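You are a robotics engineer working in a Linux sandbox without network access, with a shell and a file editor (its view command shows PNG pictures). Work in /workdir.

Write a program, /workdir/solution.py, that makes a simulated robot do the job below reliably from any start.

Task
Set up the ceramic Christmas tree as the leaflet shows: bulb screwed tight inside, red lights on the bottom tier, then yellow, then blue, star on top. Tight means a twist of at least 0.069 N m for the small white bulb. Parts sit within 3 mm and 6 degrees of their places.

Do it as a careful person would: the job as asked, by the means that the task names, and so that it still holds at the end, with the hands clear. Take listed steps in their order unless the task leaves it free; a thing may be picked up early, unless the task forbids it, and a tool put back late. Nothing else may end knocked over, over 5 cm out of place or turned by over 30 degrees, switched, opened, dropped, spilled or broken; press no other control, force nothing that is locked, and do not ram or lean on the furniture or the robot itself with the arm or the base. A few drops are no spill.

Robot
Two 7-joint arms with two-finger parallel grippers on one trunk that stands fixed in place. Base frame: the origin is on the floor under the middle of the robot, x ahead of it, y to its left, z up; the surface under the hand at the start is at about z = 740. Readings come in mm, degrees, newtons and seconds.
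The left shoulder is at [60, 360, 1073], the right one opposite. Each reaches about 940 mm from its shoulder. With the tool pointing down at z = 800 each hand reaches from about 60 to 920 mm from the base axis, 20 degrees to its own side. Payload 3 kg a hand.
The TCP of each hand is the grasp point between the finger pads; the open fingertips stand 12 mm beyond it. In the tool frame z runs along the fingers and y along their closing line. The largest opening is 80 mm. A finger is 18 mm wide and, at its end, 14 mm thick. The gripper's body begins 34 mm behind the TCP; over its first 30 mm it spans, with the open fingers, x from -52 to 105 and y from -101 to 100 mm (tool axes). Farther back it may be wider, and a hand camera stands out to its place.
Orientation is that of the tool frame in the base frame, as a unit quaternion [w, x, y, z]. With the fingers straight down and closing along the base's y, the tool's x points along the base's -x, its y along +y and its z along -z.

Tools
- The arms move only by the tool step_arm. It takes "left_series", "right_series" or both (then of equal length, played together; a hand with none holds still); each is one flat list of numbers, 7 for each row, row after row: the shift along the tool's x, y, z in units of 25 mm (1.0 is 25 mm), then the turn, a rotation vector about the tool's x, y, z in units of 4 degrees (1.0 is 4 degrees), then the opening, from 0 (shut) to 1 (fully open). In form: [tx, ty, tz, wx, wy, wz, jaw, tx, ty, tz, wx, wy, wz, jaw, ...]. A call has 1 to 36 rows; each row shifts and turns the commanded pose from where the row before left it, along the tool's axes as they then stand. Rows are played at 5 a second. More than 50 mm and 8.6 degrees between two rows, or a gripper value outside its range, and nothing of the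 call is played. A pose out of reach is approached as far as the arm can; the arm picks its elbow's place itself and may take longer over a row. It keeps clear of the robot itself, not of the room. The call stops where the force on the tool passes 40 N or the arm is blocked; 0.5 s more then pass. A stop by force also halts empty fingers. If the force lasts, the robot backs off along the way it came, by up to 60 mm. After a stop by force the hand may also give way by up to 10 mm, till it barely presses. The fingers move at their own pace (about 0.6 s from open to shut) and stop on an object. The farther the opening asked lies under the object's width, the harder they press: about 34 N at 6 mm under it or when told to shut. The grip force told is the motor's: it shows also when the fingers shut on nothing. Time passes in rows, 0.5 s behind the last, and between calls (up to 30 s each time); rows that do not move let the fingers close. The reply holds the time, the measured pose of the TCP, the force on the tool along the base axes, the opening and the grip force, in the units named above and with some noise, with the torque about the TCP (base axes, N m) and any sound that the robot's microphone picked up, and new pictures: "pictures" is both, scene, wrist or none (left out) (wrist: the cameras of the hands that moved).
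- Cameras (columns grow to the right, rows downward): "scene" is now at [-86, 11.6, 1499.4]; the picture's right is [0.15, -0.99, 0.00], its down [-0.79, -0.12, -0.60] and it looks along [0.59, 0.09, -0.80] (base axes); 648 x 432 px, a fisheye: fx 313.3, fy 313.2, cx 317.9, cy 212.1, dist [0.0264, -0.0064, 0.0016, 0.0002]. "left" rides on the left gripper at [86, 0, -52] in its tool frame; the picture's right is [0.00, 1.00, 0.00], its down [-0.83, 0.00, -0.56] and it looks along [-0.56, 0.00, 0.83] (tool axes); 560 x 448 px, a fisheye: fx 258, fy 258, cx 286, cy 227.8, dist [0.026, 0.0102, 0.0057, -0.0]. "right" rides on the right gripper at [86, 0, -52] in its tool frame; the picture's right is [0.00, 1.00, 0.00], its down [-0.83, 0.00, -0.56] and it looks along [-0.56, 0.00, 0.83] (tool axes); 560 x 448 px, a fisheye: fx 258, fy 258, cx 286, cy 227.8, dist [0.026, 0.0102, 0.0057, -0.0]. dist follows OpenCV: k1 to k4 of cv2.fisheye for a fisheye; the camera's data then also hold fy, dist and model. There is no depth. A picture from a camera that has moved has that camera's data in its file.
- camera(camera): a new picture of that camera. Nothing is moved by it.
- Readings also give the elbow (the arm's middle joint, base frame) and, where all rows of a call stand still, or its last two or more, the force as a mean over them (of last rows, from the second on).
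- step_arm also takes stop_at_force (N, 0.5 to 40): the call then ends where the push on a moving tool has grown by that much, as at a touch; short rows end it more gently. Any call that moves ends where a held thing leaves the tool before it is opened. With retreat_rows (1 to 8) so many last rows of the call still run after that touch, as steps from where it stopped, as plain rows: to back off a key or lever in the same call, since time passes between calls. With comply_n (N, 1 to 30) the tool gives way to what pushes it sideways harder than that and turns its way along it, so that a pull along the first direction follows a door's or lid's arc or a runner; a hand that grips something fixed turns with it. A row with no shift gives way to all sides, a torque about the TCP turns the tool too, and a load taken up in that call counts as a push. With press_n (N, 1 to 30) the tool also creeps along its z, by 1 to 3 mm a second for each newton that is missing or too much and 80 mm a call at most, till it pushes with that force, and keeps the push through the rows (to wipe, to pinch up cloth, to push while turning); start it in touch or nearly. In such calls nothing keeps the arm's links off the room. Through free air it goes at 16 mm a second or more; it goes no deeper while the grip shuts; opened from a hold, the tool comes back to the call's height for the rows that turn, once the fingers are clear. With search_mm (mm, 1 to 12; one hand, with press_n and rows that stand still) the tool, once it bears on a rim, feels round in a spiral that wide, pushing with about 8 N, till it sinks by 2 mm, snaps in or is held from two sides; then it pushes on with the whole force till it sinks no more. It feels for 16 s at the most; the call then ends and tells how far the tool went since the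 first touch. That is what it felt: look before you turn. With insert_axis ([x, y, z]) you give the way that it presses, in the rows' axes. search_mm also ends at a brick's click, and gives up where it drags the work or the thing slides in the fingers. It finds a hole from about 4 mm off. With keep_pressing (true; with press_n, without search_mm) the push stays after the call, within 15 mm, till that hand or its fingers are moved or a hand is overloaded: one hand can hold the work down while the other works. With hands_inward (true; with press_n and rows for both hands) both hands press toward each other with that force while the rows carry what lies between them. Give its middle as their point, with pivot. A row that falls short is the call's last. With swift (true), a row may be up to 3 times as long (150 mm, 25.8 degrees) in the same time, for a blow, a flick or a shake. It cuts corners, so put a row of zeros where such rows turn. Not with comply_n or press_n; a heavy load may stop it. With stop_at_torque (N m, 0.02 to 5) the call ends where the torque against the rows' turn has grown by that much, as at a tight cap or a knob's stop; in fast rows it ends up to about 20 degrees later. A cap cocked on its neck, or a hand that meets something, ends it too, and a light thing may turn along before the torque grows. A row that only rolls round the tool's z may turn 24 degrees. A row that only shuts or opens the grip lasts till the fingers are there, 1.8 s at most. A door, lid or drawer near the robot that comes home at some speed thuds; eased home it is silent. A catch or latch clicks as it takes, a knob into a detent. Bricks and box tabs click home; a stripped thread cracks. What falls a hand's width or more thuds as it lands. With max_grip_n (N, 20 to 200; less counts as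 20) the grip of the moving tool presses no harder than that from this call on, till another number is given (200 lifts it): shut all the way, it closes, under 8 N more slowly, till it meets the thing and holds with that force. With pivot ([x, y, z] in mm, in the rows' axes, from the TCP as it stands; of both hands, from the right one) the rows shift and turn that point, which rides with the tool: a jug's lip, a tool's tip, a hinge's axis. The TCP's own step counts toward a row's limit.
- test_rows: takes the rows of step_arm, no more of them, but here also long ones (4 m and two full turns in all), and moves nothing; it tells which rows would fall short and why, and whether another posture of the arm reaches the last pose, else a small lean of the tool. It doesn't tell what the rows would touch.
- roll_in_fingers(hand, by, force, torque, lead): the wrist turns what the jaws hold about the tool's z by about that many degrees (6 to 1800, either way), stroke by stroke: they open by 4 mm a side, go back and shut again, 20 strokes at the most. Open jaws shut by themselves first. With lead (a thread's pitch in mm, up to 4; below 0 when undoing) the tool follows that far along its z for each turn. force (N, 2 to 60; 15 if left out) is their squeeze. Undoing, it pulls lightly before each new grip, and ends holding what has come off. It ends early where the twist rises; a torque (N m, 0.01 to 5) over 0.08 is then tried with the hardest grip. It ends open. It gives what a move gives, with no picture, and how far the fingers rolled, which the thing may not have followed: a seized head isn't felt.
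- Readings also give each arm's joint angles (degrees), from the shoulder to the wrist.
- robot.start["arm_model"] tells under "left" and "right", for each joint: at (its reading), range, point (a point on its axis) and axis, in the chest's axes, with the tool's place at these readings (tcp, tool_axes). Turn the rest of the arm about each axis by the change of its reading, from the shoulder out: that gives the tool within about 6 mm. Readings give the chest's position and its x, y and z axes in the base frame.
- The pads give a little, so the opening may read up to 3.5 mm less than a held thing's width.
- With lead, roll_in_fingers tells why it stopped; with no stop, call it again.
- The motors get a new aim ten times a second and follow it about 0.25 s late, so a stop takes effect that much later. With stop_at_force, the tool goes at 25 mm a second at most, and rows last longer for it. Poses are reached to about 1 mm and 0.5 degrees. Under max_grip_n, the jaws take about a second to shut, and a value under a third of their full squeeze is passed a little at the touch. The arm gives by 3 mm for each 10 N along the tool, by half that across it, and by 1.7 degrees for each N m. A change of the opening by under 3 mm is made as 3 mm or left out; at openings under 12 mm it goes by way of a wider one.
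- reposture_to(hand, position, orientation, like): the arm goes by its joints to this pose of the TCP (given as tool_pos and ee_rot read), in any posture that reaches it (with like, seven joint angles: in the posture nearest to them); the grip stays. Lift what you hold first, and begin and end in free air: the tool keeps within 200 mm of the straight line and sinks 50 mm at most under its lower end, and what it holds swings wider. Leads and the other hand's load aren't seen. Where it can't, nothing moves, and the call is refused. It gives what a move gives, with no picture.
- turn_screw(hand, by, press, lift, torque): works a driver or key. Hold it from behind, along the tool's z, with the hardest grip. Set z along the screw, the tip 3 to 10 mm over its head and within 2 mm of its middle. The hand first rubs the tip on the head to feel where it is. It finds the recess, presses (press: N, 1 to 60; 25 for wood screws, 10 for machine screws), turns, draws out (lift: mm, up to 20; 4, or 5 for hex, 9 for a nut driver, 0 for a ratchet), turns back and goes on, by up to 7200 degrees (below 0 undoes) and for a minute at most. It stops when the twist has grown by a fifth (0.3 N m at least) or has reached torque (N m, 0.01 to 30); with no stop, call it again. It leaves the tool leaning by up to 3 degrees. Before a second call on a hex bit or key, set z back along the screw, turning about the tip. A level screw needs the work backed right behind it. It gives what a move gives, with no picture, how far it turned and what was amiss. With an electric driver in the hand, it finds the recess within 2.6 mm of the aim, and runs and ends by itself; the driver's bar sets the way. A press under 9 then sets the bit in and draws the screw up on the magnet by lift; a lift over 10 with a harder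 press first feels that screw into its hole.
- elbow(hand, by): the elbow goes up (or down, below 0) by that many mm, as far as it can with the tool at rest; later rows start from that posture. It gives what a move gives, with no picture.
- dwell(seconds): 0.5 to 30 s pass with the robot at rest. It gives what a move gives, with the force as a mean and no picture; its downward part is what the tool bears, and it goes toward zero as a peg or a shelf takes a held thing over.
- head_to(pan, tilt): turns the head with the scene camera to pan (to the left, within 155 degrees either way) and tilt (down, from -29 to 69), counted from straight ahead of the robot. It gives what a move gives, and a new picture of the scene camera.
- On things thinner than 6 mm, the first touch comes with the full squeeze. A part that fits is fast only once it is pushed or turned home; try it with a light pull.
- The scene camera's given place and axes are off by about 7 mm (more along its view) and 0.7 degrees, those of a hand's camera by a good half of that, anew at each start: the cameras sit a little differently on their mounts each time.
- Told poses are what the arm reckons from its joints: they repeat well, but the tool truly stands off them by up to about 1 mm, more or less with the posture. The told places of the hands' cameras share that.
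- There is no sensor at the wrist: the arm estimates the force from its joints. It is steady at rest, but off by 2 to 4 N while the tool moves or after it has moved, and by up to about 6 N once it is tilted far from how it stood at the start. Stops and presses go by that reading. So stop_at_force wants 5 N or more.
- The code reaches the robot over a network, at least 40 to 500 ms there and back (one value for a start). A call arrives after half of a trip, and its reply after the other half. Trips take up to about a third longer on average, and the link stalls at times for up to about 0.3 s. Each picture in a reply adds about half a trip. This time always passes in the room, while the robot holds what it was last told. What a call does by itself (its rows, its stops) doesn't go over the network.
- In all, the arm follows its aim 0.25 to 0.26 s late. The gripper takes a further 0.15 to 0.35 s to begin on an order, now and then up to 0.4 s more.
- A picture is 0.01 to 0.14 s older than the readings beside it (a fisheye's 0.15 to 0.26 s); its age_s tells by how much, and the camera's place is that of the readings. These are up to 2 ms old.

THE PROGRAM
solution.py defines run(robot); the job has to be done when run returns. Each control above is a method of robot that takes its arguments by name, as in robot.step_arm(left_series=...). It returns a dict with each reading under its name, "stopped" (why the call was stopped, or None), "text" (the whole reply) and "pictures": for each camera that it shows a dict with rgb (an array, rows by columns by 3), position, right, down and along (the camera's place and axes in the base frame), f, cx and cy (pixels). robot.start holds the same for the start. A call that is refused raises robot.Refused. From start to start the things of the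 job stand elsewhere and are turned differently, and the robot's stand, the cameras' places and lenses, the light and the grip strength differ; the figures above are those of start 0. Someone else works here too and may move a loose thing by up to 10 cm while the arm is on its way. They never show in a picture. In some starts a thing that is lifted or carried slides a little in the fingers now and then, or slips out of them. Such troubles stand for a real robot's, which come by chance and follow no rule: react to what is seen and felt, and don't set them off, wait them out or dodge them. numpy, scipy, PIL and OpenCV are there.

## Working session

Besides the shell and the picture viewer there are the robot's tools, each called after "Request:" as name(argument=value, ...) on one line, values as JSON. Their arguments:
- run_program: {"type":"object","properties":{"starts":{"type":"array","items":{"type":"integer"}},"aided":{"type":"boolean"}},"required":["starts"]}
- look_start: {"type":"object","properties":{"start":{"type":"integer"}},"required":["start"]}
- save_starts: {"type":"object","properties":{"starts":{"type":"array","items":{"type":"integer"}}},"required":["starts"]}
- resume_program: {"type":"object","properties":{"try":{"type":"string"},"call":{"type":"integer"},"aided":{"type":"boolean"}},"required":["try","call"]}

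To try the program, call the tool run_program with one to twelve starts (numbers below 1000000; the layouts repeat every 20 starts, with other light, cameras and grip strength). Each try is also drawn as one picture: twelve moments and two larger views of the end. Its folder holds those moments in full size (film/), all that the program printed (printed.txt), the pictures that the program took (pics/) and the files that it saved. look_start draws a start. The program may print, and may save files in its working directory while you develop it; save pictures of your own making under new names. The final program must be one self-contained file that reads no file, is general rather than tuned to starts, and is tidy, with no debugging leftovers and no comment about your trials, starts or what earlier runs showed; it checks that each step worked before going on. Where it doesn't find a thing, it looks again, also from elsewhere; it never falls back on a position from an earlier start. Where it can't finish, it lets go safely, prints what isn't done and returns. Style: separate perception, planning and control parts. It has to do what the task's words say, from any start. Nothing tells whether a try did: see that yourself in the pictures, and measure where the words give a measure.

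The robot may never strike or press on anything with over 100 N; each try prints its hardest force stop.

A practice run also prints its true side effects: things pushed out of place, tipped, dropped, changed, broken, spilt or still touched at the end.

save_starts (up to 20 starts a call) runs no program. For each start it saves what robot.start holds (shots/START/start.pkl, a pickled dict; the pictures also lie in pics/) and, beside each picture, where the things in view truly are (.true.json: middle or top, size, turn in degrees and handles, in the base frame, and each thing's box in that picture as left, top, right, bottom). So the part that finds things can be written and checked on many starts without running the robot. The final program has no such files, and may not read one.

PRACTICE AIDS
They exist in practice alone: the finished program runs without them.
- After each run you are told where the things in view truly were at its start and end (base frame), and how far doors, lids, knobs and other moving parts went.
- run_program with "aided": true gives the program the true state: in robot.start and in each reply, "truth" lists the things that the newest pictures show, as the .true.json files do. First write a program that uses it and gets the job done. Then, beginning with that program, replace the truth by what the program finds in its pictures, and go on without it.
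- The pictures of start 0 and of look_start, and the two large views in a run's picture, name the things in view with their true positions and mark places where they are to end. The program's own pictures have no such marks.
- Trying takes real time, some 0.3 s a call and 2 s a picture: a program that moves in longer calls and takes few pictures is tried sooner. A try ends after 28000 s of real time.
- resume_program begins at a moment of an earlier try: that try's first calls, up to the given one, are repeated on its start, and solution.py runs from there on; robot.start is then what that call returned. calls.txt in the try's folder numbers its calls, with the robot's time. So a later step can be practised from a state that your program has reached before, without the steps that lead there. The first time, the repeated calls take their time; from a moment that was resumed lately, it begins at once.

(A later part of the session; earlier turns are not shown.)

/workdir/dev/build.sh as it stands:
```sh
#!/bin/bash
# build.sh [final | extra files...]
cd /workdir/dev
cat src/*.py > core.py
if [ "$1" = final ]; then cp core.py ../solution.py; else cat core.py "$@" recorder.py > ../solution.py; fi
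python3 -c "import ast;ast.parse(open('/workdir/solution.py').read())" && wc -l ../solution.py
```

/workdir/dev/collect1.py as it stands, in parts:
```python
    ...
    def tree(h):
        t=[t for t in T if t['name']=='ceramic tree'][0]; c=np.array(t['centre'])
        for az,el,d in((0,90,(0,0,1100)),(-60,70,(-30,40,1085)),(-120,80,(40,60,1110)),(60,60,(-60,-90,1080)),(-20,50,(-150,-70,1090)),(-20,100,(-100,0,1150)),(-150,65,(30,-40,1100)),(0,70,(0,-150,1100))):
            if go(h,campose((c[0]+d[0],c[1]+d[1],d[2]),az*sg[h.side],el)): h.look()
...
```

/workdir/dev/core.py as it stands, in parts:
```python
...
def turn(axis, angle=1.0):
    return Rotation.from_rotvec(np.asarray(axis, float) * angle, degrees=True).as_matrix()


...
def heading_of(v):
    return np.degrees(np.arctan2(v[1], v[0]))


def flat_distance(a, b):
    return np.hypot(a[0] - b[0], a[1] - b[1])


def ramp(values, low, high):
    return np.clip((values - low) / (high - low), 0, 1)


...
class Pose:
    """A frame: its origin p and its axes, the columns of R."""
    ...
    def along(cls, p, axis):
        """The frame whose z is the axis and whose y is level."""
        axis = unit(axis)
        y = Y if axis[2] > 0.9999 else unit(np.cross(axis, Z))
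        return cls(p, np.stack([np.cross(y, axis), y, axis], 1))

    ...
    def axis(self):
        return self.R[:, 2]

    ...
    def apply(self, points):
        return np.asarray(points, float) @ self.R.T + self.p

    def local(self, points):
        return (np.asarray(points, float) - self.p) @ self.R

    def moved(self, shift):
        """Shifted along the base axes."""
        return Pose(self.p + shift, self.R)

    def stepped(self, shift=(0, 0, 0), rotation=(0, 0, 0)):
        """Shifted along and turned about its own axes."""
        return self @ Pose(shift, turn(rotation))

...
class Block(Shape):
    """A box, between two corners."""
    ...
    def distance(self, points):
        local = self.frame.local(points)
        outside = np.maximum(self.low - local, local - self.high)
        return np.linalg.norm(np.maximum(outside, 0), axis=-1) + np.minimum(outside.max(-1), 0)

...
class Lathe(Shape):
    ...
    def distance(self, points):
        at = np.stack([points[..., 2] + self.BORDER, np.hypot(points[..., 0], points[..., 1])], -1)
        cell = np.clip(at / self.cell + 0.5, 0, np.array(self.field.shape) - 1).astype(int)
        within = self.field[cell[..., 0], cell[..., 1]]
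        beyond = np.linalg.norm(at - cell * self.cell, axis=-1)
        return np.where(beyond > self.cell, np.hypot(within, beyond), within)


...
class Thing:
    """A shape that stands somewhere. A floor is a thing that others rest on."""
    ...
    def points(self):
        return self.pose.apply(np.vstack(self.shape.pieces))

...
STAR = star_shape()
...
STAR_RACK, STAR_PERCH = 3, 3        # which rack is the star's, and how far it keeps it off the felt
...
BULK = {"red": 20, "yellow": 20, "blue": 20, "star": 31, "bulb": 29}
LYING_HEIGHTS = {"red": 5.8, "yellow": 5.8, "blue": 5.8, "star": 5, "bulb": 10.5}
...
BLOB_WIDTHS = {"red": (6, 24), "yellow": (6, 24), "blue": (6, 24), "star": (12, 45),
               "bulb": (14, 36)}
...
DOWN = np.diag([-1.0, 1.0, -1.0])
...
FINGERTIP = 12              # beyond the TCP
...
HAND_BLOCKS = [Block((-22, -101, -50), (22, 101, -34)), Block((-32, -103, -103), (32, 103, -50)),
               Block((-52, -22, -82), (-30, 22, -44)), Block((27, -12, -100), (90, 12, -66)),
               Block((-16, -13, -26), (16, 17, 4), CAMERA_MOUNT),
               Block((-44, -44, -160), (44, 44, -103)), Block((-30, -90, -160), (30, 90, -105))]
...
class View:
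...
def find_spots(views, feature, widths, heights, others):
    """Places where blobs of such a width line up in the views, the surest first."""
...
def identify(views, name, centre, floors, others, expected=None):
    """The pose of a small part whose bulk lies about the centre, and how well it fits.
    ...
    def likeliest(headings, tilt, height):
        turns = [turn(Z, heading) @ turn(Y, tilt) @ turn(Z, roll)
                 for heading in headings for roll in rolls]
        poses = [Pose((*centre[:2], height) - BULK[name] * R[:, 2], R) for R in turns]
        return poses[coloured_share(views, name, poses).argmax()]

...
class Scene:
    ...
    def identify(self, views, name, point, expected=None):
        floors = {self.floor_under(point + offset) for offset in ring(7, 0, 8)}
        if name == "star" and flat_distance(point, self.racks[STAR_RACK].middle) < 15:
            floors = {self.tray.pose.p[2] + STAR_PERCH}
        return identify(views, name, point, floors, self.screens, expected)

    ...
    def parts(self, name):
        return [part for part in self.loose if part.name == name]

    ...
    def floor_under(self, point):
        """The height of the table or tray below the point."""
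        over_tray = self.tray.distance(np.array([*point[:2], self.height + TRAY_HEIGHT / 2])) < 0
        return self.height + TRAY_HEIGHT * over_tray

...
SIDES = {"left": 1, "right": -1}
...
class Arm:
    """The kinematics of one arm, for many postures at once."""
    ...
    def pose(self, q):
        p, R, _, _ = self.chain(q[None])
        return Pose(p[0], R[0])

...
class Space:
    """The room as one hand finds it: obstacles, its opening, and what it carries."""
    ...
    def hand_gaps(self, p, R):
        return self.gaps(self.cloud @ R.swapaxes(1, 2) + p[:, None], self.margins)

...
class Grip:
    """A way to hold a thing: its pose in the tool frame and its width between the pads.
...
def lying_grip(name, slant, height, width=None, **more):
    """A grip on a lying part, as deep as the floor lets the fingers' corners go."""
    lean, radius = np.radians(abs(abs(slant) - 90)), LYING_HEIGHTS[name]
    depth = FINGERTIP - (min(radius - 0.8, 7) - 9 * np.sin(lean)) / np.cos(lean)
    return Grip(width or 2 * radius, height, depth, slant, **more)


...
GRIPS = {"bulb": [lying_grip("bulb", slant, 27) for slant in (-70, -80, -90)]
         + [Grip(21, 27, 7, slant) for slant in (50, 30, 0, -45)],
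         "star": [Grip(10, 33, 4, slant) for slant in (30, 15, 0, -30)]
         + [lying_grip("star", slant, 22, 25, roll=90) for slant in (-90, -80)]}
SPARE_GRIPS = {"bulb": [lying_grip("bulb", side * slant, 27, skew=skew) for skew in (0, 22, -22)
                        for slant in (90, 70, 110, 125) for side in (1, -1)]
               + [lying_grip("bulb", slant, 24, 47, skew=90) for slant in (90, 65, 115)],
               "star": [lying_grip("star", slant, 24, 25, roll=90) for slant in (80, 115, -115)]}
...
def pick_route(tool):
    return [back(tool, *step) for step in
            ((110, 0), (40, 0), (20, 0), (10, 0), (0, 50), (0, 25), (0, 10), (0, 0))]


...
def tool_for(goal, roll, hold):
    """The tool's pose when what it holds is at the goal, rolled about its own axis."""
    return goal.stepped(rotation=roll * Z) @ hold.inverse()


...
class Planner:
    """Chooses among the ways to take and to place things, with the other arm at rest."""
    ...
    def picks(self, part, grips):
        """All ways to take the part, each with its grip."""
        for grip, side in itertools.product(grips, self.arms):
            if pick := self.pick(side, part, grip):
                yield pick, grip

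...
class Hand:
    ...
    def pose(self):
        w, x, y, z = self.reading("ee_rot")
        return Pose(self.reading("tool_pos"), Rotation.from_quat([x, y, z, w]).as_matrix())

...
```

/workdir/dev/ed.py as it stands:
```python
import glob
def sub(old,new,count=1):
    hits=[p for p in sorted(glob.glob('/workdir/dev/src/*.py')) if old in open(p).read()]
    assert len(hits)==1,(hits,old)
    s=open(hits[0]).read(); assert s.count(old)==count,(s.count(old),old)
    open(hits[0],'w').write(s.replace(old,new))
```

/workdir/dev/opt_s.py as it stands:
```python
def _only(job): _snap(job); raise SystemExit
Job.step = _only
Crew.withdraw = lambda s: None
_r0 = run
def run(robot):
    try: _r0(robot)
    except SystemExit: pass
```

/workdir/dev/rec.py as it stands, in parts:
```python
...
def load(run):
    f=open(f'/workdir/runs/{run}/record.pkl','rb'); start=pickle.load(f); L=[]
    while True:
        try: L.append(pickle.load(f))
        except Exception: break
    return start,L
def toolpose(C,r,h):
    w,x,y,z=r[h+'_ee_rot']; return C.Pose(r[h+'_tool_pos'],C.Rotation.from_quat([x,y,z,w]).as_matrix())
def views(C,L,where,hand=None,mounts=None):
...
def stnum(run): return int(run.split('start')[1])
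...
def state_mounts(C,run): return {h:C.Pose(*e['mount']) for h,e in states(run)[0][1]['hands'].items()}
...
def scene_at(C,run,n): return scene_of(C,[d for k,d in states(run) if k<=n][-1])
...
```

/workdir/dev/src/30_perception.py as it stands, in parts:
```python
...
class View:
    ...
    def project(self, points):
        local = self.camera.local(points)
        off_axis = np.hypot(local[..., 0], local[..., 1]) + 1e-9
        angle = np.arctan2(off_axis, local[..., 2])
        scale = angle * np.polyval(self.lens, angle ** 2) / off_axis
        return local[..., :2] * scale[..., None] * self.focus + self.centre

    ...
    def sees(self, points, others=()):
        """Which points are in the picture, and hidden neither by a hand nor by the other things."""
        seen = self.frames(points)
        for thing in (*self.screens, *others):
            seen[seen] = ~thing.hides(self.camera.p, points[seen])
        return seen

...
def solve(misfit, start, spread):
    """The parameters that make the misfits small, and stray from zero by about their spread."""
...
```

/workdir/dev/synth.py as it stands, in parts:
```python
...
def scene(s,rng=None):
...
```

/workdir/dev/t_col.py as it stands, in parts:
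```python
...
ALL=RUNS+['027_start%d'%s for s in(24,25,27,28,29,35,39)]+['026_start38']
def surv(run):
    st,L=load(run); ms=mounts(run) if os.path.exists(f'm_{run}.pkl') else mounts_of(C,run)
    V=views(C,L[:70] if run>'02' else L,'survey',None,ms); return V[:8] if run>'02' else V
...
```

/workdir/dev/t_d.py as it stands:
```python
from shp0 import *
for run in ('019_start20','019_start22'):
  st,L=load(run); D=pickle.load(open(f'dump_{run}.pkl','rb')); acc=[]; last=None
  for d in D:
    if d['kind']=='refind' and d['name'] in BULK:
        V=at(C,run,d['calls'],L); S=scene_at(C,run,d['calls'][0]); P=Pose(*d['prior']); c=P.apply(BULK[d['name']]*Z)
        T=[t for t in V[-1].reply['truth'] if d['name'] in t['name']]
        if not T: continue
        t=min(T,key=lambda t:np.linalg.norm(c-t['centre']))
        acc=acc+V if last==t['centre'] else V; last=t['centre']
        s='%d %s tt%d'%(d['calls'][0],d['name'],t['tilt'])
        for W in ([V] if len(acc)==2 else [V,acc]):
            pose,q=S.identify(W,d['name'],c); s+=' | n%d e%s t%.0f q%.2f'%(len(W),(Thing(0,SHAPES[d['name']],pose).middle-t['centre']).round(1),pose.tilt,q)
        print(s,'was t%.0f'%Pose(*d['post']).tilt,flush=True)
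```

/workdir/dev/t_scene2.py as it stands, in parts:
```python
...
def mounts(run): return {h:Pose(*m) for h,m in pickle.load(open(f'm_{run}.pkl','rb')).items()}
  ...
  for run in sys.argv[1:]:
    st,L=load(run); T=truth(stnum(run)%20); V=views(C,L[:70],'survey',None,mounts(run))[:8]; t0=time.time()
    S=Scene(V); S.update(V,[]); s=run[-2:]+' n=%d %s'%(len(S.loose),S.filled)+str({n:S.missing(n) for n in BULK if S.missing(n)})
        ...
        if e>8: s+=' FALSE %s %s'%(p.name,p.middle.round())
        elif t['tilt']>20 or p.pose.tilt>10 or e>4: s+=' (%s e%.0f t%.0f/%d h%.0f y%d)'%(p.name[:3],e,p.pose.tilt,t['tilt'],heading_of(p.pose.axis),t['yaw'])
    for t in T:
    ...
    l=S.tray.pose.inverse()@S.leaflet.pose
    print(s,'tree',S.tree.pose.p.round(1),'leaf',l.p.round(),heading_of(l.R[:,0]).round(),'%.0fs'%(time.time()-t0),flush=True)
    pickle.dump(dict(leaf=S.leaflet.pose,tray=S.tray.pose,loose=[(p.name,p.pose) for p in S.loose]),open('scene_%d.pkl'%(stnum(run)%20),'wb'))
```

View /workdir/dev/a.png

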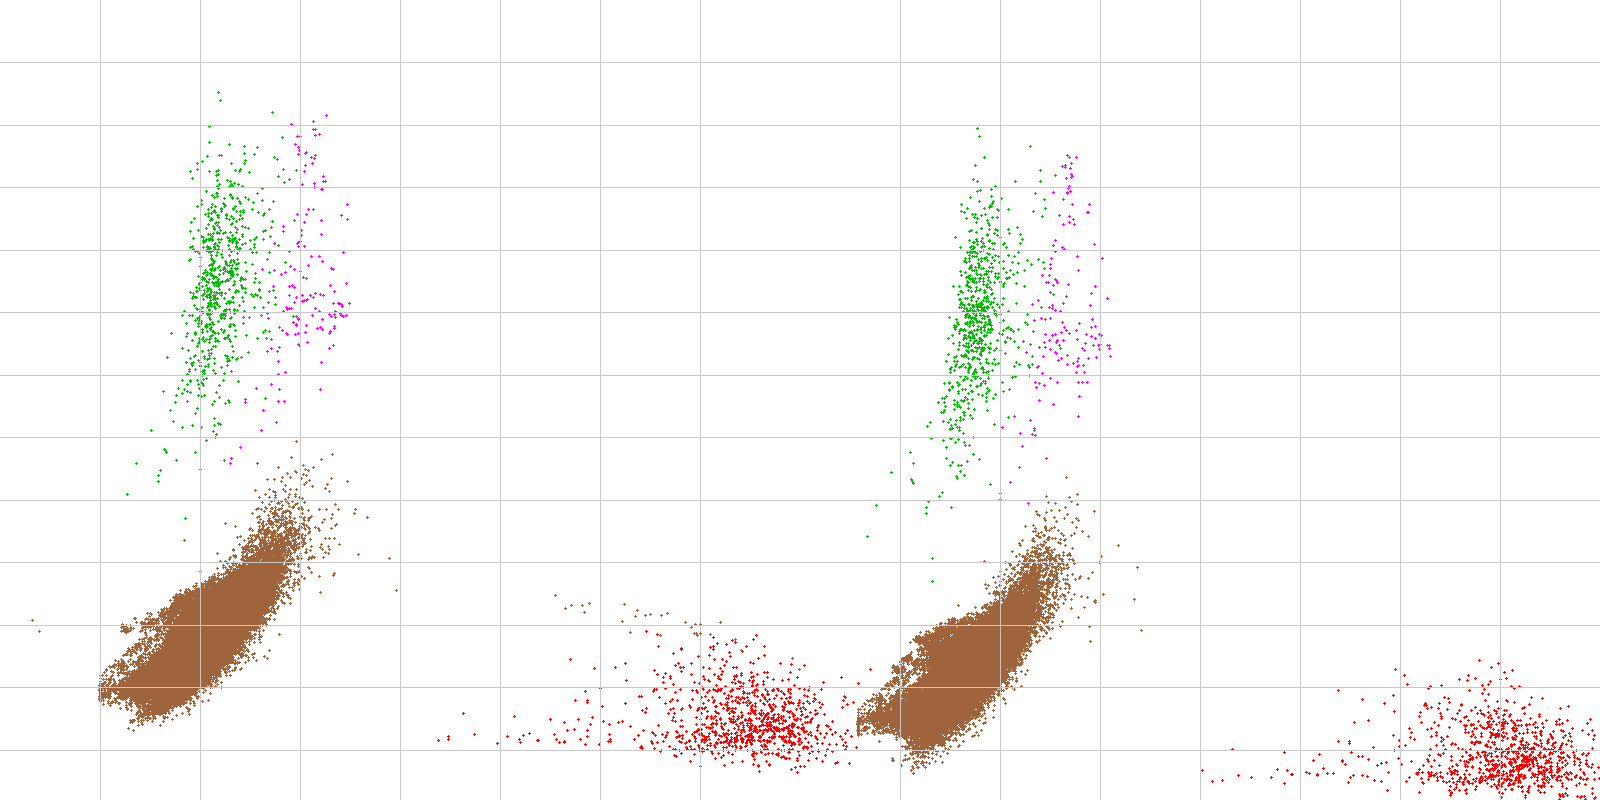

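```bash
cd /workdir/dev; cat > e6.py <<'E'
from ed import sub
sub("return ramp(-cold, 0.75, 1.15) * ramp(warm, -0.1, 0.1) * ramp(-warm, -1.1, -0.8)","return ramp(-cold - warm, 0.45, 0.85) * ramp(warm, -0.15, 0.05) * ramp(-warm, -1.1, -0.8)")
E
python3 e6.py; ./build.sh devlog.py opt_s.py
python3 - <<'E'
s=open('t_scene2.py').read()
s=s.replace("V=views(C,L[:70],'survey',None,mounts(run))[:8]","V=__import__('t_col').surv(run)").replace("print(s,'tree',S.tree.pose.p.round(1),'leaf',l.p.round(),heading_of(l.R[:,0]).round(),","print(s,").replace("e>4: s+=' (%s e%.0f t%.0f/%d h%.0f y%d)'%(p.name[:3],e,p.pose.tilt,t['tilt'],heading_of(p.pose.axis),t['yaw'])","e>4: s+=' (%s e%.0f t%.0f/%d h%.0f)'%(p.name[:3],e,p.pose.tilt,t['tilt'],heading_of(p.pose.axis))")
open('t_scene2.py','w').write(s)
E
(python3 t_scene2.py 027_start{24,25,27,28,29,35,39} 026_start38 014_start2{0,1} > o1.txt 2>&1) & python3 t_scene2.py 015_start{22,23,26,30,31,32,33,34,36,37}; wait; cat o1.txt; python3 t_d.py | grep -E "yellow|star" | awk '{print $1,$2,$6,$7,$8,$9,$10,$11}' | awk 'NR<7 || NR>18' | paste - - -
```

```text
2241 ../solution.py
22 n=14 set(){} (bul e1 t90/90 h-41) (red e2 t89/90 h179) 17s
23 n=14 set(){} (bul e1 t89/90 h-165) (red e2 t90/90 h-14) 17s
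26 n=14 set(){} (bul e2 t89/90 h-33) 18s
30 n=14 set(){} (bul e1 t90/88 h56) (yel e7 t91/90 h175) 19s
31 n=14 set(){} (sta e5 t0/0 h-150) (bul e1 t89/90 h-142) (blu e2 t90/90 h-12) 20s
32 n=14 set(){} (bul e2 t90/90 h100) (yel e2 t102/90 h29) 17s
33 n=14 set(){} (bul e2 t90/90 h135) (red e7 t90/90 h0) (blu e5 t0/0 h-172) 19s
34 n=14 set(){} (sta e4 t0/0 h-169) (bul e1 t90/90 h44) (blu e5 t90/90 h179) 19s
36 n=14 set(){} (bul e5 t89/90 h85) 18s
37 n=14 set(){} (bul e2 t89/90 h-98) (red e0 t90/90 h26) (blu e1 t91/102 h22) 19s
24 n=14 set(){} (bul e1 t90/90 h31) (yel e2 t17/0 h149) 18s
25 n=14 set(){} (bul e2 t90/90 h-82) (yel e1 t90/90 h36) 18s
27 n=14 set(){} (bul e2 t90/90 h93) 18s
28 n=14 set(){} (bul e2 t90/90 h107) (yel e3 t90/90 h178) 21s
29 n=14 set(){} (bul e2 t89/88 h-155) (red e1 t90/90 h2) 21s
35 n=14 set(){} (bul e2 t89/88 h107) (red e4 t0/0 h133) (yel e4 t0/0 h175) (yel e4 t99/90 h3) (blu e5 t0/0 h-124) 18s
39 n=14 set(){} (bul e1 t89/90 h61) 22s
38 n=14 set(){} (bul e2 t90/90 h170) (red e1 t89/90 h163) 20s
20 n=14 set(){} (bul e1 t89/90 h-132) 14s
21 n=13 set(){'star': 1} (bul e2 t90/90 h-3) (red e1 t90/90 h-9) FALSE yellow [ 640. -177.  774.] MISSED yellow peg light [690.0, 65.0, 766.0] 16s
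87 yellow e[-0. 0.7 0.3] t0 q0.92 was	100 yellow e[1.3 1.4 1.4] t0 q0.89 was	239 yellow e[-0.1 -0.1 0.6] t0 q0.99 was
264 yellow e[-1.8 -1.3 -0.2] t0 q0.86 was	310 yellow e[-0.8 1.4 -0.1] t0 q0.99 was	318 yellow e[-0.2 -1.5 0.2] t0 q0.95 |
422 yellow e[-0.8 1.7 0.4] t0 q0.98 |	431 yellow e[-1.5 -0.2 0.1] t0 q0.92 |	442 yellow e[0. 1.1 0. ] t0 q1.01
468 yellow e[ 0. -1. -0.] t0 q0.88	828 star e[-0.6 -2.2 -0.8] t0 q0.73 was	398 yellow e[1.4 0. 0.7] t0 q0.90 was
436 yellow e[0.3 1.7 0.7] t0 q0.98 was	441 yellow e[-0. 2.3 0.3] t0 q1.01 |	466 yellow e[-0. 2.3 0.7] t0 q0.79 was
488 yellow e[-0.9 0.3 0.2] t0 q1.00 was	512 yellow e[0. 0.8 0.4] t0 q0.85 was	
```

```bash
cd /workdir/dev; cat > t_c.py <<'E'
from t_col import *
for run in ALL:
    V=surv(run); d=pickle.load(open('scene_%d.pkl'%(stnum(run)%20),'rb')); import synth; S=synth.scene(stnum(run)%20); large=[S.leaflet,S.tree,S.base]; star=S.parts('star')[0]; s=run[-2:]
    for sp in find_spots(V,'gold',BLOB_WIDTHS['star'],S.height+np.arange(3,250,2),large):
        W=[v for v in V if v.sees(sp[None],large)[0]]
        if len(W)<2: continue
        P,q=S.identify(W,'star',sp); ok=np.linalg.norm(sp-star.middle)<20
        s+=' %s%.2f'%('*' if ok else '',q)+(' (%s t%.0f as yellow %.2f)'%((Thing(0,STAR,P).middle-star.middle).round(),P.tilt,S.identify(W,'yellow',sp)[1]) if ok else '')
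    print(s,flush=True)
E
python3 t_c.py
```

```text
20 0.19 0.38 0.28 0.14 *0.74 ([-0. -2. -1.] t0 as yellow 0.70)
21 0.27 0.12 0.15 *0.42 ([-1.  4. -1.] t38 as yellow 0.75) 0.18
22 0.14 *0.75 ([-0. -2. -1.] t0 as yellow 0.66) 0.17 0.12
23 0.12 0.15 0.16 *0.77 ([-1. -1. -2.] t0 as yellow 0.68) 0.17
26 0.17 0.12 0.10 0.15 *0.71 ([ 1. -1. -1.] t0 as yellow 0.77)
30 0.16 0.26 0.15 0.24 *0.69 ([ 0. -1. -1.] t0 as yellow 0.72)
31 0.18 0.35 *0.71 ([ 1. -3. -3.] t0 as yellow 0.70) 0.17 0.27
32 0.29 0.12 0.11 *0.74 ([-1.  1. -1.] t0 as yellow 0.72)
33 0.15 0.10 *0.66 ([-1.  2. -1.] t0 as yellow 0.74) 0.19 0.25
34 0.18 0.14 0.31 *0.74 ([ 0. -2. -4.] t0 as yellow 0.67) 0.17
36 0.14 0.21 0.21 0.18 *0.75 ([ 0. -2. -1.] t0 as yellow 0.76)
37 0.21 0.22 0.40 0.31 *0.68 ([ 1. -0. -4.] t0 as yellow 0.70)
24 0.35 0.23 0.25 *0.72 ([-0. -0. -1.] t0 as yellow 0.65) 0.29
25 0.17 0.36 *0.70 ([-1.  0. -1.] t0 as yellow 0.68) 0.10
27 0.14 0.16 0.20 *0.72 ([-1. -1. -3.] t0 as yellow 0.73) 0.21
28 0.15 0.09 0.16 0.18 *0.71 ([-0. -1. -3.] t0 as yellow 0.71)
29 0.32 0.14 0.12 *0.64 ([-1. -1. -0.] t0 as yellow 0.74) 0.12
35 0.14 -0.02 *0.67 ([-1. -1. -2.] t0 as yellow 0.63)
39 0.16 0.15 0.33 *0.75 ([ 1. -1. -1.] t0 as yellow 0.66) 0.15
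38 0.16 0.20 0.19 *0.70 ([-0. -1. -2.] t0 as yellow 0.69) 0.33
```

```bash
cd /workdir/dev; cat > e6.py <<'E'
from ed import sub
sub('''            guesses.append(likeliest(flipped, tilt, height))
''','''            guesses.append(likeliest(flipped, tilt, height))
        elif name == "star":
            guesses += [guesses[0].stepped(rotation=roll * Z) for roll in (45, 90, 135)]
''')
sub('''        if name == "star" and flat_distance(point, self.racks[STAR_RACK].middle) < 15:
            floors = {self.tray.pose.p[2] + STAR_PERCH}
''','''        perch = self.tray.pose.apply(STAR_PERCH)
        if name == "star" and flat_distance(point, perch) < 12:
            point, floors = perch + BULK[name] * Z, {perch[2]}
''')
sub('''STAR_RACK, STAR_PERCH = 3, 3        # which rack is the star's, and how far it keeps it off the felt
''','''STAR_PERCH = (50, -360, 3)  # the bottom of the hole in the star's rack
''')
E
python3 e6.py; ./build.sh devlog.py opt_s.py; sed -i 's/for run in ALL:/for run in ALL[:8]:/' t_c.py; python3 t_c.py
cat > t_c2.py <<'E'
from shp0 import *
run='026_start38'; st,L=load(run); S=scene_at(C,run,346)
arms={h:Arm(st,h) for h in SIDES}; p=S.parts('red')[0]; G=GRIPS['red']+SPARE_GRIPS['red']
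things=[t for t in S.things([p]) if t.distance(p.middle)<150]; print([t.name for t in things])
frame=Pose.along(p.pose.p,p.pose.axis)
for i,g in enumerate(G):
    for roll in range(0,360,15):
        tool=tool_for(frame,roll,g.pose)
        if tool.axis[2]<-.65 and abs(tool.R[2,1])<.3 and tool.axis[0]>0.2:
            R=pick_route(tool); P=np.array([r.p for r in R]); RR=np.array([r.R for r in R])
            gs={t.name:Space(arms['right'],[t],g.opening).hand_gaps(P,RR).min().round(1) for t in things}
            if gs['table']>0: print(i,roll,tool.axis.round(2),tool.R[:,0].round(2),gs,arms['right'].solve(P[-1:],RR[-1:])[1].round(1))
E
python3 t_c2.py
```

```text
2244 ../solution.py
20 0.19 0.38 0.28 0.14 *0.75 ([-0. -2. -1.] t0 as yellow 0.70)
21 0.30 0.12 0.15 *0.68 ([-0.  1. -1.] t0 as yellow 0.75) 0.18
22 0.14 *0.76 ([-0. -2. -1.] t0 as yellow 0.66) 0.17 0.12
23 0.12 0.15 0.16 *0.77 ([-1. -1. -2.] t0 as yellow 0.68) 0.17
26 0.17 0.12 0.10 0.15 *0.73 ([ 1. -1. -1.] t0 as yellow 0.77)
30 0.16 0.31 0.15 0.24 *0.71 ([ 0. -1. -1.] t0 as yellow 0.72)
31 0.18 0.39 *0.74 ([ 0. -2. -1.] t0 as yellow 0.70) 0.17 0.27
32 0.30 0.12 0.13 *0.75 ([-1.  1. -1.] t0 as yellow 0.72)
['table', 'tray', 'rack', 'leaflet', 'star', 'yellow', 'yellow']
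4 0 [ 0.32 -0.1  -0.94] [-0.9   0.28 -0.33] {'table': np.float64(0.7), 'tray': np.float64(9.7), 'rack': np.float64(16.1), 'leaflet': np.float64(-6.0), 'star': np.float64(30.0), 'yellow': np.float64(30.0)} [0.6]
9 180 [ 0.32 -0.1  -0.94] [ 0.9  -0.28  0.33] {'table': np.float64(0.7), 'tray': np.float64(26.2), 'rack': np.float64(30.0), 'leaflet': np.float64(-6.0), 'star': np.float64(30.0), 'yellow': np.float64(30.0)} [0.5]
10 180 [ 0.54 -0.17 -0.83] [ 0.79 -0.24  0.56] {'table': np.float64(0.7), 'tray': np.float64(9.6), 'rack': np.float64(30.0), 'leaflet': np.float64(-5.9), 'star': np.float64(30.0), 'yellow': np.float64(30.0)} [1.]
20 180 [ 0.33  0.03 -0.94] [0.94 0.08 0.33] {'table': np.float64(0.6), 'tray': np.float64(26.4), 'rack': np.float64(30.0), 'leaflet': np.float64(-6.0), 'star': np.float64(30.0), 'yellow': np.float64(30.0)} [0.8]
21 180 [ 0.56  0.05 -0.82] [0.82 0.07 0.57] {'table': np.float64(0.5), 'tray': np.float64(9.5), 'rack': np.float64(30.0), 'leaflet': np.float64(-1.8), 'star': np.float64(30.0), 'yellow': np.float64(30.0)} [1.6]
31 180 [ 0.26 -0.21 -0.94] [ 0.73 -0.59  0.33] {'table': np.float64(0.6), 'tray': np.float64(26.7), 'rack': np.float64(30.0), 'leaflet': np.float64(-19.7), 'star': np.float64(30.0), 'yellow': np.float64(30.0)} [0.3]
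32 180 [ 0.44 -0.36 -0.82] [ 0.64 -0.52  0.57] {'table': np.float64(0.5), 'tray': np.float64(9.7), 'rack': np.float64(30.0), 'leaflet': np.float64(-6.3), 'star': np.float64(30.0), 'yellow': np.float64(30.0)} [0.5]
```

```bash
cd /workdir/dev; cat > e6.py <<'E'
from ed import sub
sub('''        [lying_grip(colour, slant, 20 + (abs(slant) - 90) / 9, skew=skew) for skew in (0, 22, -22)
         for slant in (80, 70, 55, 100, 110, 120, -100, -110, -120, -130, -138)]
''','''        [lying_grip(colour, slant, 20 + (abs(slant) - 90) / 9, skew=skew)
         for skew in (0, 14, -14, 27, -27)
         for slant in (80, 70, 60, 52, 47, 100, 110, 120, -100, -110, -120, -130, -138)]
''')
E
python3 e6.py; ./build.sh devlog.py opt_s.py; python3 t_c2.py | sed 's/np.float64//g' | cut -c1-150 | tail -n +2
```

```text
2245 ../solution.py
4 0 [ 0.32 -0.1  -0.94] [-0.9   0.28 -0.33] {'table': (0.7), 'tray': (9.7), 'rack': (16.1), 'leaflet': (-6.0), 'star': (30.0), 'yellow': (30.0)} [0.6]
9 180 [ 0.32 -0.1  -0.94] [ 0.9  -0.28  0.33] {'table': (0.7), 'tray': (26.2), 'rack': (30.0), 'leaflet': (-6.0), 'star': (30.0), 'yellow': (30.0)} [0
10 180 [ 0.47 -0.14 -0.87] [ 0.83 -0.26  0.49] {'table': (0.7), 'tray': (15.4), 'rack': (30.0), 'leaflet': (-6.0), 'star': (30.0), 'yellow': (30.0)} [
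11 180 [ 0.58 -0.18 -0.79] [ 0.76 -0.23  0.61] {'table': (0.7), 'tray': (6.1), 'rack': (30.0), 'leaflet': (-6.0), 'star': (26.4), 'yellow': (30.0)} [1
12 180 [ 0.64 -0.2  -0.74] [ 0.71 -0.22  0.67] {'table': (0.7), 'tray': (0.0), 'rack': (30.0), 'leaflet': (-5.9), 'star': (17.0), 'yellow': (30.0)} [1
22 180 [ 0.33 -0.02 -0.94] [ 0.94 -0.05  0.33] {'table': (0.6), 'tray': (26.3), 'rack': (30.0), 'leaflet': (-6.0), 'star': (30.0), 'yellow': (30.0)} [
23 180 [ 0.49 -0.02 -0.87] [ 0.87 -0.05  0.49] {'table': (0.6), 'tray': (15.3), 'rack': (30.0), 'leaflet': (-4.7), 'star': (30.0), 'yellow': (30.0)} [
24 180 [ 0.61 -0.03 -0.79] [ 0.79 -0.04  0.61] {'table': (0.6), 'tray': (6.0), 'rack': (30.0), 'leaflet': (-3.1), 'star': (30.0), 'yellow': (30.0)} [1
25 180 [ 0.67 -0.03 -0.74] [ 0.74 -0.04  0.67] {'table': (0.6), 'tray': (-0.0), 'rack': (30.0), 'leaflet': (-1.9), 'star': (29.4), 'yellow': (30.0)} [
35 180 [ 0.28 -0.17 -0.94] [ 0.81 -0.49  0.33] {'table': (0.6), 'tray': (26.4), 'rack': (30.0), 'leaflet': (-8.5), 'star': (30.0), 'yellow': (30.0)} [
36 180 [ 0.42 -0.26 -0.87] [ 0.75 -0.45  0.49] {'table': (0.6), 'tray': (15.4), 'rack': (30.0), 'leaflet': (-6.0), 'star': (30.0), 'yellow': (30.0)} [
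37 180 [ 0.52 -0.32 -0.79] [ 0.68 -0.41  0.61] {'table': (0.6), 'tray': (6.1), 'rack': (30.0), 'leaflet': (-6.0), 'star': (30.0), 'yellow': (30.0)} [0
38 180 [ 0.58 -0.35 -0.74] [ 0.63 -0.38  0.67] {'table': (0.6), 'tray': (0.1), 'rack': (30.0), 'leaflet': (-6.0), 'star': (30.0), 'yellow': (30.0)} [0
48 180 [ 0.33  0.06 -0.94] [0.93 0.16 0.33] {'table': (0.5), 'tray': (26.3), 'rack': (30.0), 'leaflet': (-5.8), 'star': (30.0), 'yellow': (30.0)} [0.8
49 180 [ 0.48  0.09 -0.87] [0.86 0.15 0.49] {'table': (0.5), 'tray': (15.3), 'rack': (30.0), 'leaflet': (-1.8), 'star': (30.0), 'yellow': (30.0)} [1.4
50 180 [ 0.6   0.11 -0.79] [0.78 0.13 0.61] {'table': (0.5), 'tray': (5.9), 'rack': (30.0), 'leaflet': (-1.5), 'star': (30.0), 'yellow': (30.0)} [1.9]
51 180 [ 0.66  0.12 -0.74] [0.73 0.12 0.67] {'table': (0.5), 'tray': (-0.1), 'rack': (30.0), 'leaflet': (-1.5), 'star': (30.0), 'yellow': (30.0)} [2.4
61 180 [ 0.24 -0.24 -0.94] [ 0.68 -0.66  0.33] {'table': (0.5), 'tray': (27.1), 'rack': (30.0), 'leaflet': (-26.0), 'star': (30.0), 'yellow': (30.0)} 
62 180 [ 0.35 -0.35 -0.87] [ 0.63 -0.6   0.49] {'table': (0.5), 'tray': (15.9), 'rack': (30.0), 'leaflet': (-17.9), 'star': (30.0), 'yellow': (30.0)} 
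63 180 [ 0.43 -0.43 -0.79] [ 0.57 -0.55  0.61] {'table': (0.5), 'tray': (6.6), 'rack': (29.2), 'leaflet': (-11.1), 'star': (30.0), 'yellow': (30.0)} [
64 180 [ 0.48 -0.47 -0.74] [ 0.53 -0.51  0.67] {'table': (0.5), 'tray': (0.8), 'rack': (23.2), 'leaflet': (-7.9), 'star': (30.0), 'yellow': (30.0)} [0
```

```bash
cd /workdir/dev; cat > t_c.py <<'E'
from shp0 import *
run='026_start22'; st,L=load(run); ms=state_mounts(C,run)
V=views(C,L,'measure_hold',None,ms); print([(v.call,v.side) for v in V]); I=[]
for v in V:
    if v.side=='left': continue
    T=toolpose(C,v.reply,'left'); im=cv2.resize(v.rgb,None,fx=1.5,fy=1.5,interpolation=cv2.INTER_CUBIC)
    for b,col in zip(HAND_BLOCKS[:2],((255,0,255),(0,255,255))):
        c=b.pieces[0]; pts=np.vstack([np.linspace(c[i],c[j],50) for i in range(8) for j in range(i) if bin(i^j).count('1')==1])
        for u in (v.project(T.apply(pts))+.5)*1.5-.5: cv2.circle(im,tuple(np.int32(np.round(u))),1,col,-1)
    I.append(im[::-1,::-1])
cv2.imwrite('a.png',np.hstack(I)[...,::-1])
E
python3 t_c.py
```

```text
[(477, 'left'), (478, 'right'), (484, 'left'), (485, 'right')]
```

View /workdir/dev/a.png

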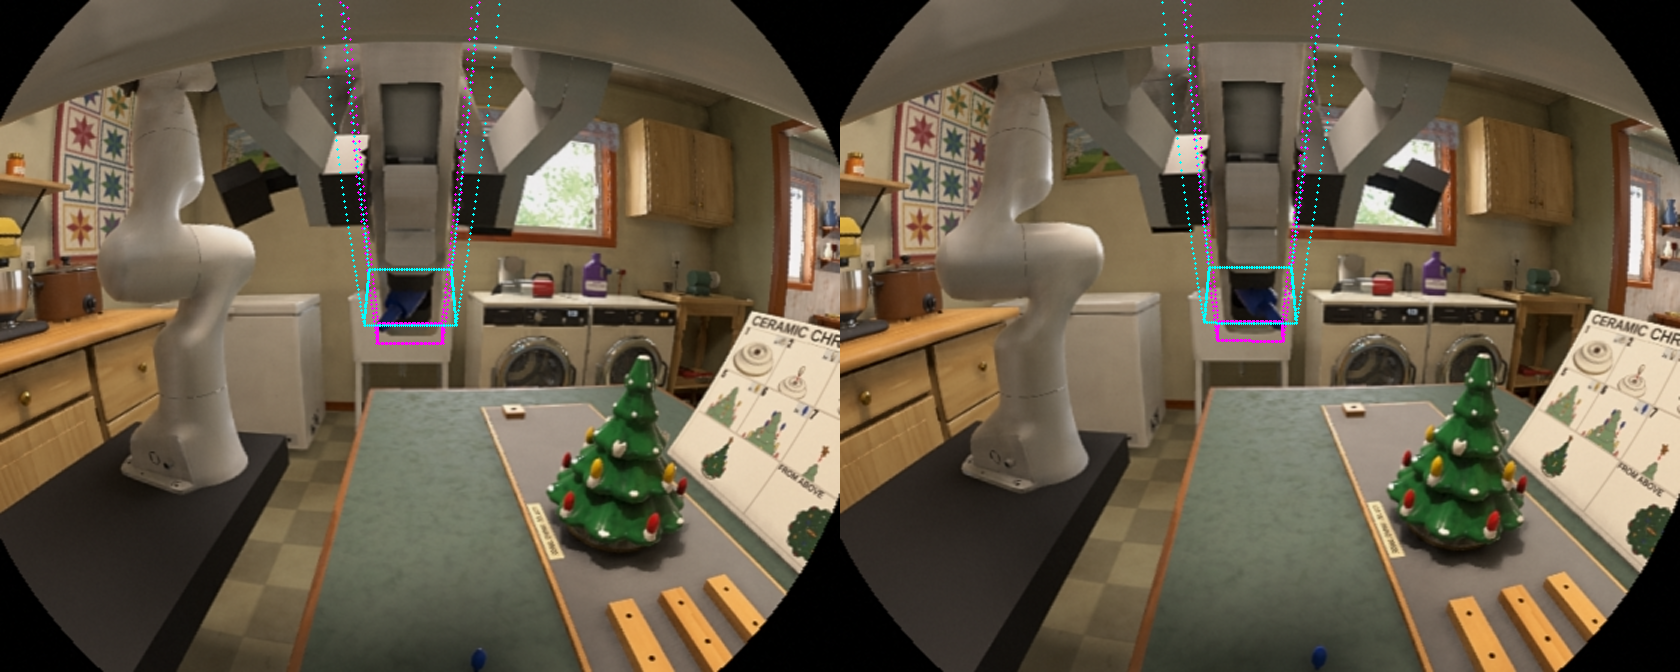

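```bash
cd /workdir/dev; cat > e6.py <<'E'
from ed import sub
sub('''HAND_BLOCKS = [Block((-22, -101, -50), (22, 101, -34)), Block((-32, -103, -103), (32, 103, -50)),
''','''HAND_BLOCKS = [Block((-22, -101, -50), (22, 101, -34)), Block((-24, -103, -103), (24, 103, -50)),
               Block((-28, -70, -103), (28, 70, -50)), Block((-32, -40, -103), (32, 40, -55)),
''')
sub("[lying_grip(colour, slant, 20 + (abs(slant) - 90) / 9, skew=skew)","[lying_grip(colour, slant, 20 + max(0, abs(slant) - 90) / 9, skew=skew)")
E
python3 e6.py; ./build.sh devlog.py opt_s.py; python3 t_c2.py | sed 's/np.float64//g' | cut -c1-150 | tail -n +2 | awk '{print $1,$2,$0}' | grep -o "^[0-9]* \|'tray': ([-0-9.]*)\|'leaflet': ([-0-9.]*)" | paste - - - | head -20
```

```text
2246 ../solution.py
4 	'tray': (9.7)	'leaflet': (-6.0)
9 	'tray': (26.3)	'leaflet': (-6.0)
10 	'tray': (15.4)	'leaflet': (-5.9)
11 	'tray': (6.1)	'leaflet': (-6.0)
12 	'tray': (0.1)	'leaflet': (-6.0)
22 	'tray': (26.2)	'leaflet': (-5.9)
23 	'tray': (15.3)	'leaflet': (-6.0)
24 	'tray': (6.0)	'leaflet': (-2.0)
25 	'tray': (0.0)	'leaflet': (-1.9)
35 	'tray': (26.3)	'leaflet': (-6.0)
36 	'tray': (15.4)	'leaflet': (-6.0)
37 	'tray': (6.1)	'leaflet': (-6.0)
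38 	'tray': (0.1)	'leaflet': (-6.0)
48 	'tray': (26.3)	'leaflet': (-5.4)
49 	'tray': (15.2)	'leaflet': (-1.6)
50 	'tray': (5.9)	'leaflet': (-1.9)
51 	'tray': (-0.1)	'leaflet': (-2.0)
61 	'tray': (26.8)	'leaflet': (-19.4)
62 	'tray': (15.5)	'leaflet': (-12.6)
63 	'tray': (6.1)	'leaflet': (-7.0)
```

```bash
cd /workdir/dev; cat > t_c2.py <<'E'
from shp0 import *
run='026_start38'; st,L=load(run); S=scene_at(C,run,346)
arms={h:Arm(st,h) for h in SIDES}; p=S.parts('red')[0]; G=GRIPS['red']+SPARE_GRIPS['red']
frame=Pose.along(p.pose.p,p.pose.axis)
for i in (10,11,23,24,49,50):
    g=G[i]; tool=tool_for(frame,180,g.pose); sp=Space(arms['right'],[S.leaflet],g.opening); s=str(i)
    for k,r in enumerate(pick_route(tool)):
        pts=r.apply(sp.cloud); d=S.leaflet.distance(pts)-sp.margins; j=d.argmin()
        if d[j]<1.5: s+=' | %d %.1f %s %s'%(k,d[j],sp.cloud[j].round(),S.leaflet.pose.local(pts[j]).round())
    print(s)
E
python3 t_c2.py
```

```text
10 | 1 0.9 [ -2. -25.  12.] [  19. -210.   39.] | 2 -5.5 [  11. -101.  -34.] [  38. -137.   68.] | 3 -5.9 [ 22. -74. -42.] [  41. -165.   72.] | 4 -2.6 [  22. -101.  -34.] [  57. -142.  106.] | 5 -5.6 [ 22. -61. -34.] [  46. -181.   81.] | 6 -5.9 [ 22. -88. -50.] [  45. -153.   80.] | 7 -5.8 [ 24. -62. -50.] [  40. -178.   71.]
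11 | 1 1.3 [  9. -25.  12.] [  22. -211.   43.] | 2 -3.1 [  22. -101.  -34.] [  38. -137.   72.] | 3 -5.7 [ 22. -74. -34.] [  36. -164.   64.] | 5 -5.5 [ 22. -88. -34.] [  46. -153.   81.] | 6 -5.8 [ 11. -74. -34.] [  33. -163.   59.] | 7 -6.0 [   0. -101.  -42.] [  28. -134.   49.]
23 | 2 -1.3 [ 10. -34.  -6.] [  23. -206.   43.] | 3 -1.0 [ 10. -34. -14.] [  24. -206.   41.] | 5 -1.5 [ 10. -34. -10.] [  31. -206.   54.] | 6 -1.3 [  22. -101.  -34.] [  32. -139.   66.] | 7 -6.0 [ 22. -88. -34.] [  32. -153.   56.]
24 | 3 -2.0 [ 10. -34. -10.] [  21. -206.   38.] | 5 -1.5 [ 10. -34.  -6.] [  30. -206.   52.] | 6 -1.7 [-10. -34.  -6.] [  14. -206.   24.] | 7 -1.6 [ -4. -34. -14.] [  14. -205.   25.]
49 | 3 -1.0 [ 10. -36.  -6.] [  20. -206.   35.] | 4 -0.3 [  9. -29.  12.] [  34. -210.   60.] | 5 -0.4 [111. -16. -66.] [  87. -214.  153.] | 6 -0.9 [ 10. -36. -10.] [  23. -205.   39.] | 7 -1.6 [-10. -36.  -6.] [   8. -208.   16.]
50 | 3 1.1 [ 10. -36.  -6.] [  16. -207.   35.] | 4 -0.0 [  9. -29.  12.] [  33. -210.   62.] | 5 1.3 [  9. -29.   1.] [  27. -211.   45.] | 6 -1.0 [ 10. -36.  -6.] [  22. -206.   37.] | 7 -1.9 [  3. -36. -10.] [  14. -207.   26.]
```

```bash
cd /workdir/dev; cat > t_c2.py <<'E'
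from shp0 import *
run='026_start38'; st,L=load(run); S=scene_at(C,run,346)
arms={h:Arm(st,h) for h in SIDES}; p=S.parts('red')[0]
frame=Pose.along(p.pose.p,p.pose.axis)
for sl in range(45,136,5):
  for sign in(1,-1):
   for roll in (0,180):
    g=lying_grip('red',sign*sl,17,34,skew=90); tool=tool_for(frame,roll,g.pose)
    if tool.axis[2]>-.6 or tool.axis[1]<-.1 or sign<0: continue
    s='%d %d z%s x%s'%(sl*sign,roll,tool.axis.round(2),tool.R[:,0].round(2)); sp=Space(arms['right'],[],g.opening)
    for T in(S.leaflet,S.table,S.tray):
        pts=np.array([r.apply(sp.cloud) for r in pick_route(tool)]); d=T.distance(pts)-sp.margins; k,j=np.unravel_index(d.argmin(),d.shape)
        s+=' | %d %.1f %s'%(k,d[k,j],sp.cloud[j].round())
    print(s)
E
python3 t_c2.py
```

```text
45 180 z[ 0.2   0.68 -0.71] x[0.22 0.67 0.71] | 7 5.1 [ 94.  16. -41.] | 7 0.2 [-9. 36. 12.] | 7 11.6 [-22. -61. -34.]
50 180 z[ 0.18  0.62 -0.77] x[0.23 0.73 0.64] | 7 -4.5 [ 94.  16. -41.] | 7 0.2 [-9. 36. 12.] | 7 15.1 [-22. -61. -34.]
55 180 z[ 0.16  0.55 -0.82] x[0.25 0.78 0.57] | 7 -5.4 [100.  16. -50.] | 7 0.2 [-9. 36. 12.] | 7 18.5 [-22. -61. -34.]
60 180 z[ 0.14  0.48 -0.87] x[0.26 0.83 0.5 ] | 7 -6.0 [ 94.   5. -41.] | 7 0.2 [-9. 36. 12.] | 7 21.6 [-22. -61. -34.]
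65 180 z[ 0.11  0.41 -0.91] x[0.27 0.86 0.42] | 6 -5.8 [106.  16. -58.] | 7 0.2 [-9. 36. 12.] | 7 24.5 [-22. -61. -34.]
70 180 z[ 0.09  0.33 -0.94] x[0.28 0.9  0.34] | 7 -5.9 [ 81.  16. -75.] | 7 0.2 [-9. 36. 12.] | 7 25.6 [-10. -48. -14.]
75 180 z[ 0.07  0.25 -0.97] x[0.29 0.92 0.26] | 5 -5.9 [111.  16. -66.] | 7 0.2 [-9. 36. 12.] | 7 26.6 [-10. -48. -14.]
80 180 z[ 0.04  0.17 -0.98] x[0.29 0.94 0.17] | 4 -5.9 [ 86.  16. -47.] | 7 0.2 [-9. 36. 12.] | 7 27.4 [-10. -48. -14.]
85 180 z[ 0.02  0.09 -1.  ] x[0.29 0.95 0.09] | 7 -5.8 [ 75.  -5. -67.] | 7 0.2 [-9. 36. 12.] | 7 28.1 [-10. -48. -14.]
90 180 z[-0.01  0.   -1.  ] x[0.29 0.96 0.  ] | 6 -5.9 [111. -16. -66.] | 7 0.2 [ 9. 36. 12.] | 7 28.7 [-10. -48. -14.]
95 180 z[-0.04 -0.08 -1.  ] x[ 0.29  0.95 -0.09] | 7 -8.2 [  44.   44. -137.] | 7 0.2 [ 9. 36. 12.] | 7 30.2 [-10. -48. -14.]
```

```bash
cd /workdir/dev; cat > e6.py <<'E'
from ed import sub
sub('''    The pads meet its axis at the height, that depth beyond the TCP. With a positive slant its
    lower end turns toward the hand's camera. A slight skew goes away as the fingers close; with
    a skew of 90 they take it by its ends.
    """

    def __init__(self, width, height, depth, slant=0, roll=0, skew=0):
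        R = turn(Y, slant) @ DOWN @ turn(X, skew) @ turn(Z, roll)
        self.pose = Pose(depth * Z - height * R[:, 2], R)
''','''    The pads meet its axis at the height, at that point of the tool frame. With a positive slant
    its lower end turns toward the hand's camera. A slight skew goes away as the fingers close;
    with a skew of 90 they take it by its ends.
    """

    def __init__(self, width, height, point, slant=0, roll=0, skew=0):
        R = turn(Y, slant) @ DOWN @ turn(X, skew) @ turn(Z, roll)
        self.pose = Pose(point - height * R[:, 2], R)
''')
sub('''    """A grip on a lying part, as deep as the floor lets the fingers' corners go."""
    lean, radius = np.radians(abs(abs(slant) - 90)), LYING_HEIGHTS[name]
    depth = FINGERTIP - (min(radius - 0.8, 7) - 9 * np.sin(lean)) / np.cos(lean)
    return Grip(width or 2 * radius, height, depth, slant, **more)
''','''    """A grip on a lying part, with the pads' lower corners as near the floor as they may go."""
    lean, radius = slant % 180 - 90, LYING_HEIGHTS[name]
    side, slope = (1 if lean > 0 else -1), np.tan(np.radians(abs(lean))) + 1e-6
    rise = min(radius - 0.8, 7)
    middle = (min(rise / slope, 18 * np.hypot(1, slope) - rise * slope) - rise * slope) / 2
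    point = (9 * side, 0, FINGERTIP) - turn(Y, lean) @ (side * middle, 0, rise)
    return Grip(width or 2 * radius, height, point, slant, **more)
''')
sub("Grip(21, 27, 7, slant)","Grip(21, 27, 7 * Z, slant)")
sub("Grip(10, 33, 4, slant)","Grip(10, 33, 4 * Z, slant)")
sub("Grip(11.6, 20, 8, slant)","Grip(11.6, 20, 8 * Z, slant)")
sub("Grip(11.6, 20, 8, -45)","Grip(11.6, 20, 8 * Z, -45)")
sub("Grip(11.6, 20, 8, -25)","Grip(11.6, 20, 8 * Z, -25)")
sub('''{"tree": Grip(35, 156, 0), "base": Grip(58, 39, 8)}''','''{"tree": Grip(35, 156, 0 * Z), "base": Grip(58, 39, 8 * Z)}''')
sub("Grip(21, 32, 0)","Grip(21, 32, 0 * Z)")
sub("+ [lying_grip(colour, slant, 20) for slant in (-70, -80, -90)]","+ [lying_grip(colour, slant, 20.5) for slant in (-70, -80, -90)]")
sub('''        [lying_grip(colour, slant, 20 + max(0, abs(slant) - 90) / 9, skew=skew)
         for skew in (0, 14, -14, 27, -27)
         for slant in (80, 70, 60, 52, 47, 100, 110, 120, -100, -110, -120, -130, -138)]
        + [lying_grip(colour, slant, 17, 34, skew=90) for slant in (90, 70, 110, 55, 125)]
''','''        [lying_grip(colour, slant, 20, skew=skew) for skew in (0, 22, -22)
         for slant in (80, 70, 60, 50, 100, 110, 120, -100, -110, -120, -130, -136)]
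        + [lying_grip(colour, side * slant, 17, 34, skew=90) for side in (1, -1)
           for slant in (90, 70, 55, 47, 43, 110)]
''')
sub('''            frame, rolls = Pose.along(part.pose.p, part.pose.axis), self.ROLLS
''','''            frame, rolls = Pose.along(part.pose.p, part.pose.axis), self.ROLLS
        sunk = self.scene.floor_under(part.middle) - part.points()[:, 2].min()
        frame = frame.moved(np.clip(sunk, 0, 2) * Z)
''')
sub('''                if tool.axis[2] < -0.65 and''','''                if tool.axis[2] < -0.66 and''')
E
python3 e6.py; ./build.sh devlog.py opt_s.py; python3 - <<'E'
from shp0 import *
for g in GRIPS['red'][4:7]+SPARE_GRIPS['red'][:12]+SPARE_GRIPS['red'][36:]: print(g.pose.apply(g.height*Z).round(1),g.pose.axis.round(2),end='; ')
run='026_start38'; st,L=load(run); S=scene_at(C,run,346)
arms={h:Arm(st,h) for h in SIDES}; P=Planner(arms,S); p=S.parts('red')[0]; G=GRIPS['red']+SPARE_GRIPS['red']; t0=time.time()
for pick,g in P.picks(p,G): print('\n',G.index(g),pick.side,pick.roll,round(pick.score,1),g.opening,pick.route[-1].R.round(2).T.tolist())
E
```

```text
2251 ../solution.py
[1.7 0.  9.3] [ 0.94  0.   -0.34]; [0.  0.  8.5] [ 0.98  0.   -0.17]; [-0.  0.  7.] [ 1.  0. -0.]; [-0.   0.   8.5] [-0.98  0.   -0.17]; [-1.7  0.   9.3] [-0.94  0.   -0.34]; [-4.   0.   9.1] [-0.87  0.   -0.5 ]; [-5.1  0.   8.7] [-0.77  0.   -0.64]; [0.  0.  8.5] [-0.98  0.    0.17]; [1.7 0.  9.3] [-0.94  0.    0.34]; [4.  0.  9.1] [-0.87  0.    0.5 ]; [-0.   0.   8.5] [0.98 0.   0.17]; [-1.7  0.   9.3] [0.94 0.   0.34]; [-4.   0.   9.1] [0.87 0.   0.5 ]; [-5.1  0.   8.7] [0.77 0.   0.64]; [-5.5  0.   8.4] [0.69 0.   0.72]; [-0.  0.  7.] [-0. -1. -0.]; [-1.7  0.   9.3] [-0. -1. -0.]; [-4.6  0.   8.9] [-0. -1. -0.]; [-5.3  0.   8.6] [-0. -1. -0.]; [-5.6  0.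   8.3] [-0. -1. -0.]; [1.7 0.  9.3] [-0. -1.  0.]; [-0.  0.  7.] [ 0. -1. -0.]; [1.7 0.  9.3] [ 0. -1. -0.]; [4.6 0.  8.9] [ 0. -1. -0.]; [5.3 0.  8.6] [ 0. -1. -0.]; [5.6 0.  8.3] [ 0. -1. -0.]; [-1.7  0.   9.3] [ 0. -1.  0.]; [0. 0. 8.] [ 0.42  0.   -0.91]; 
```

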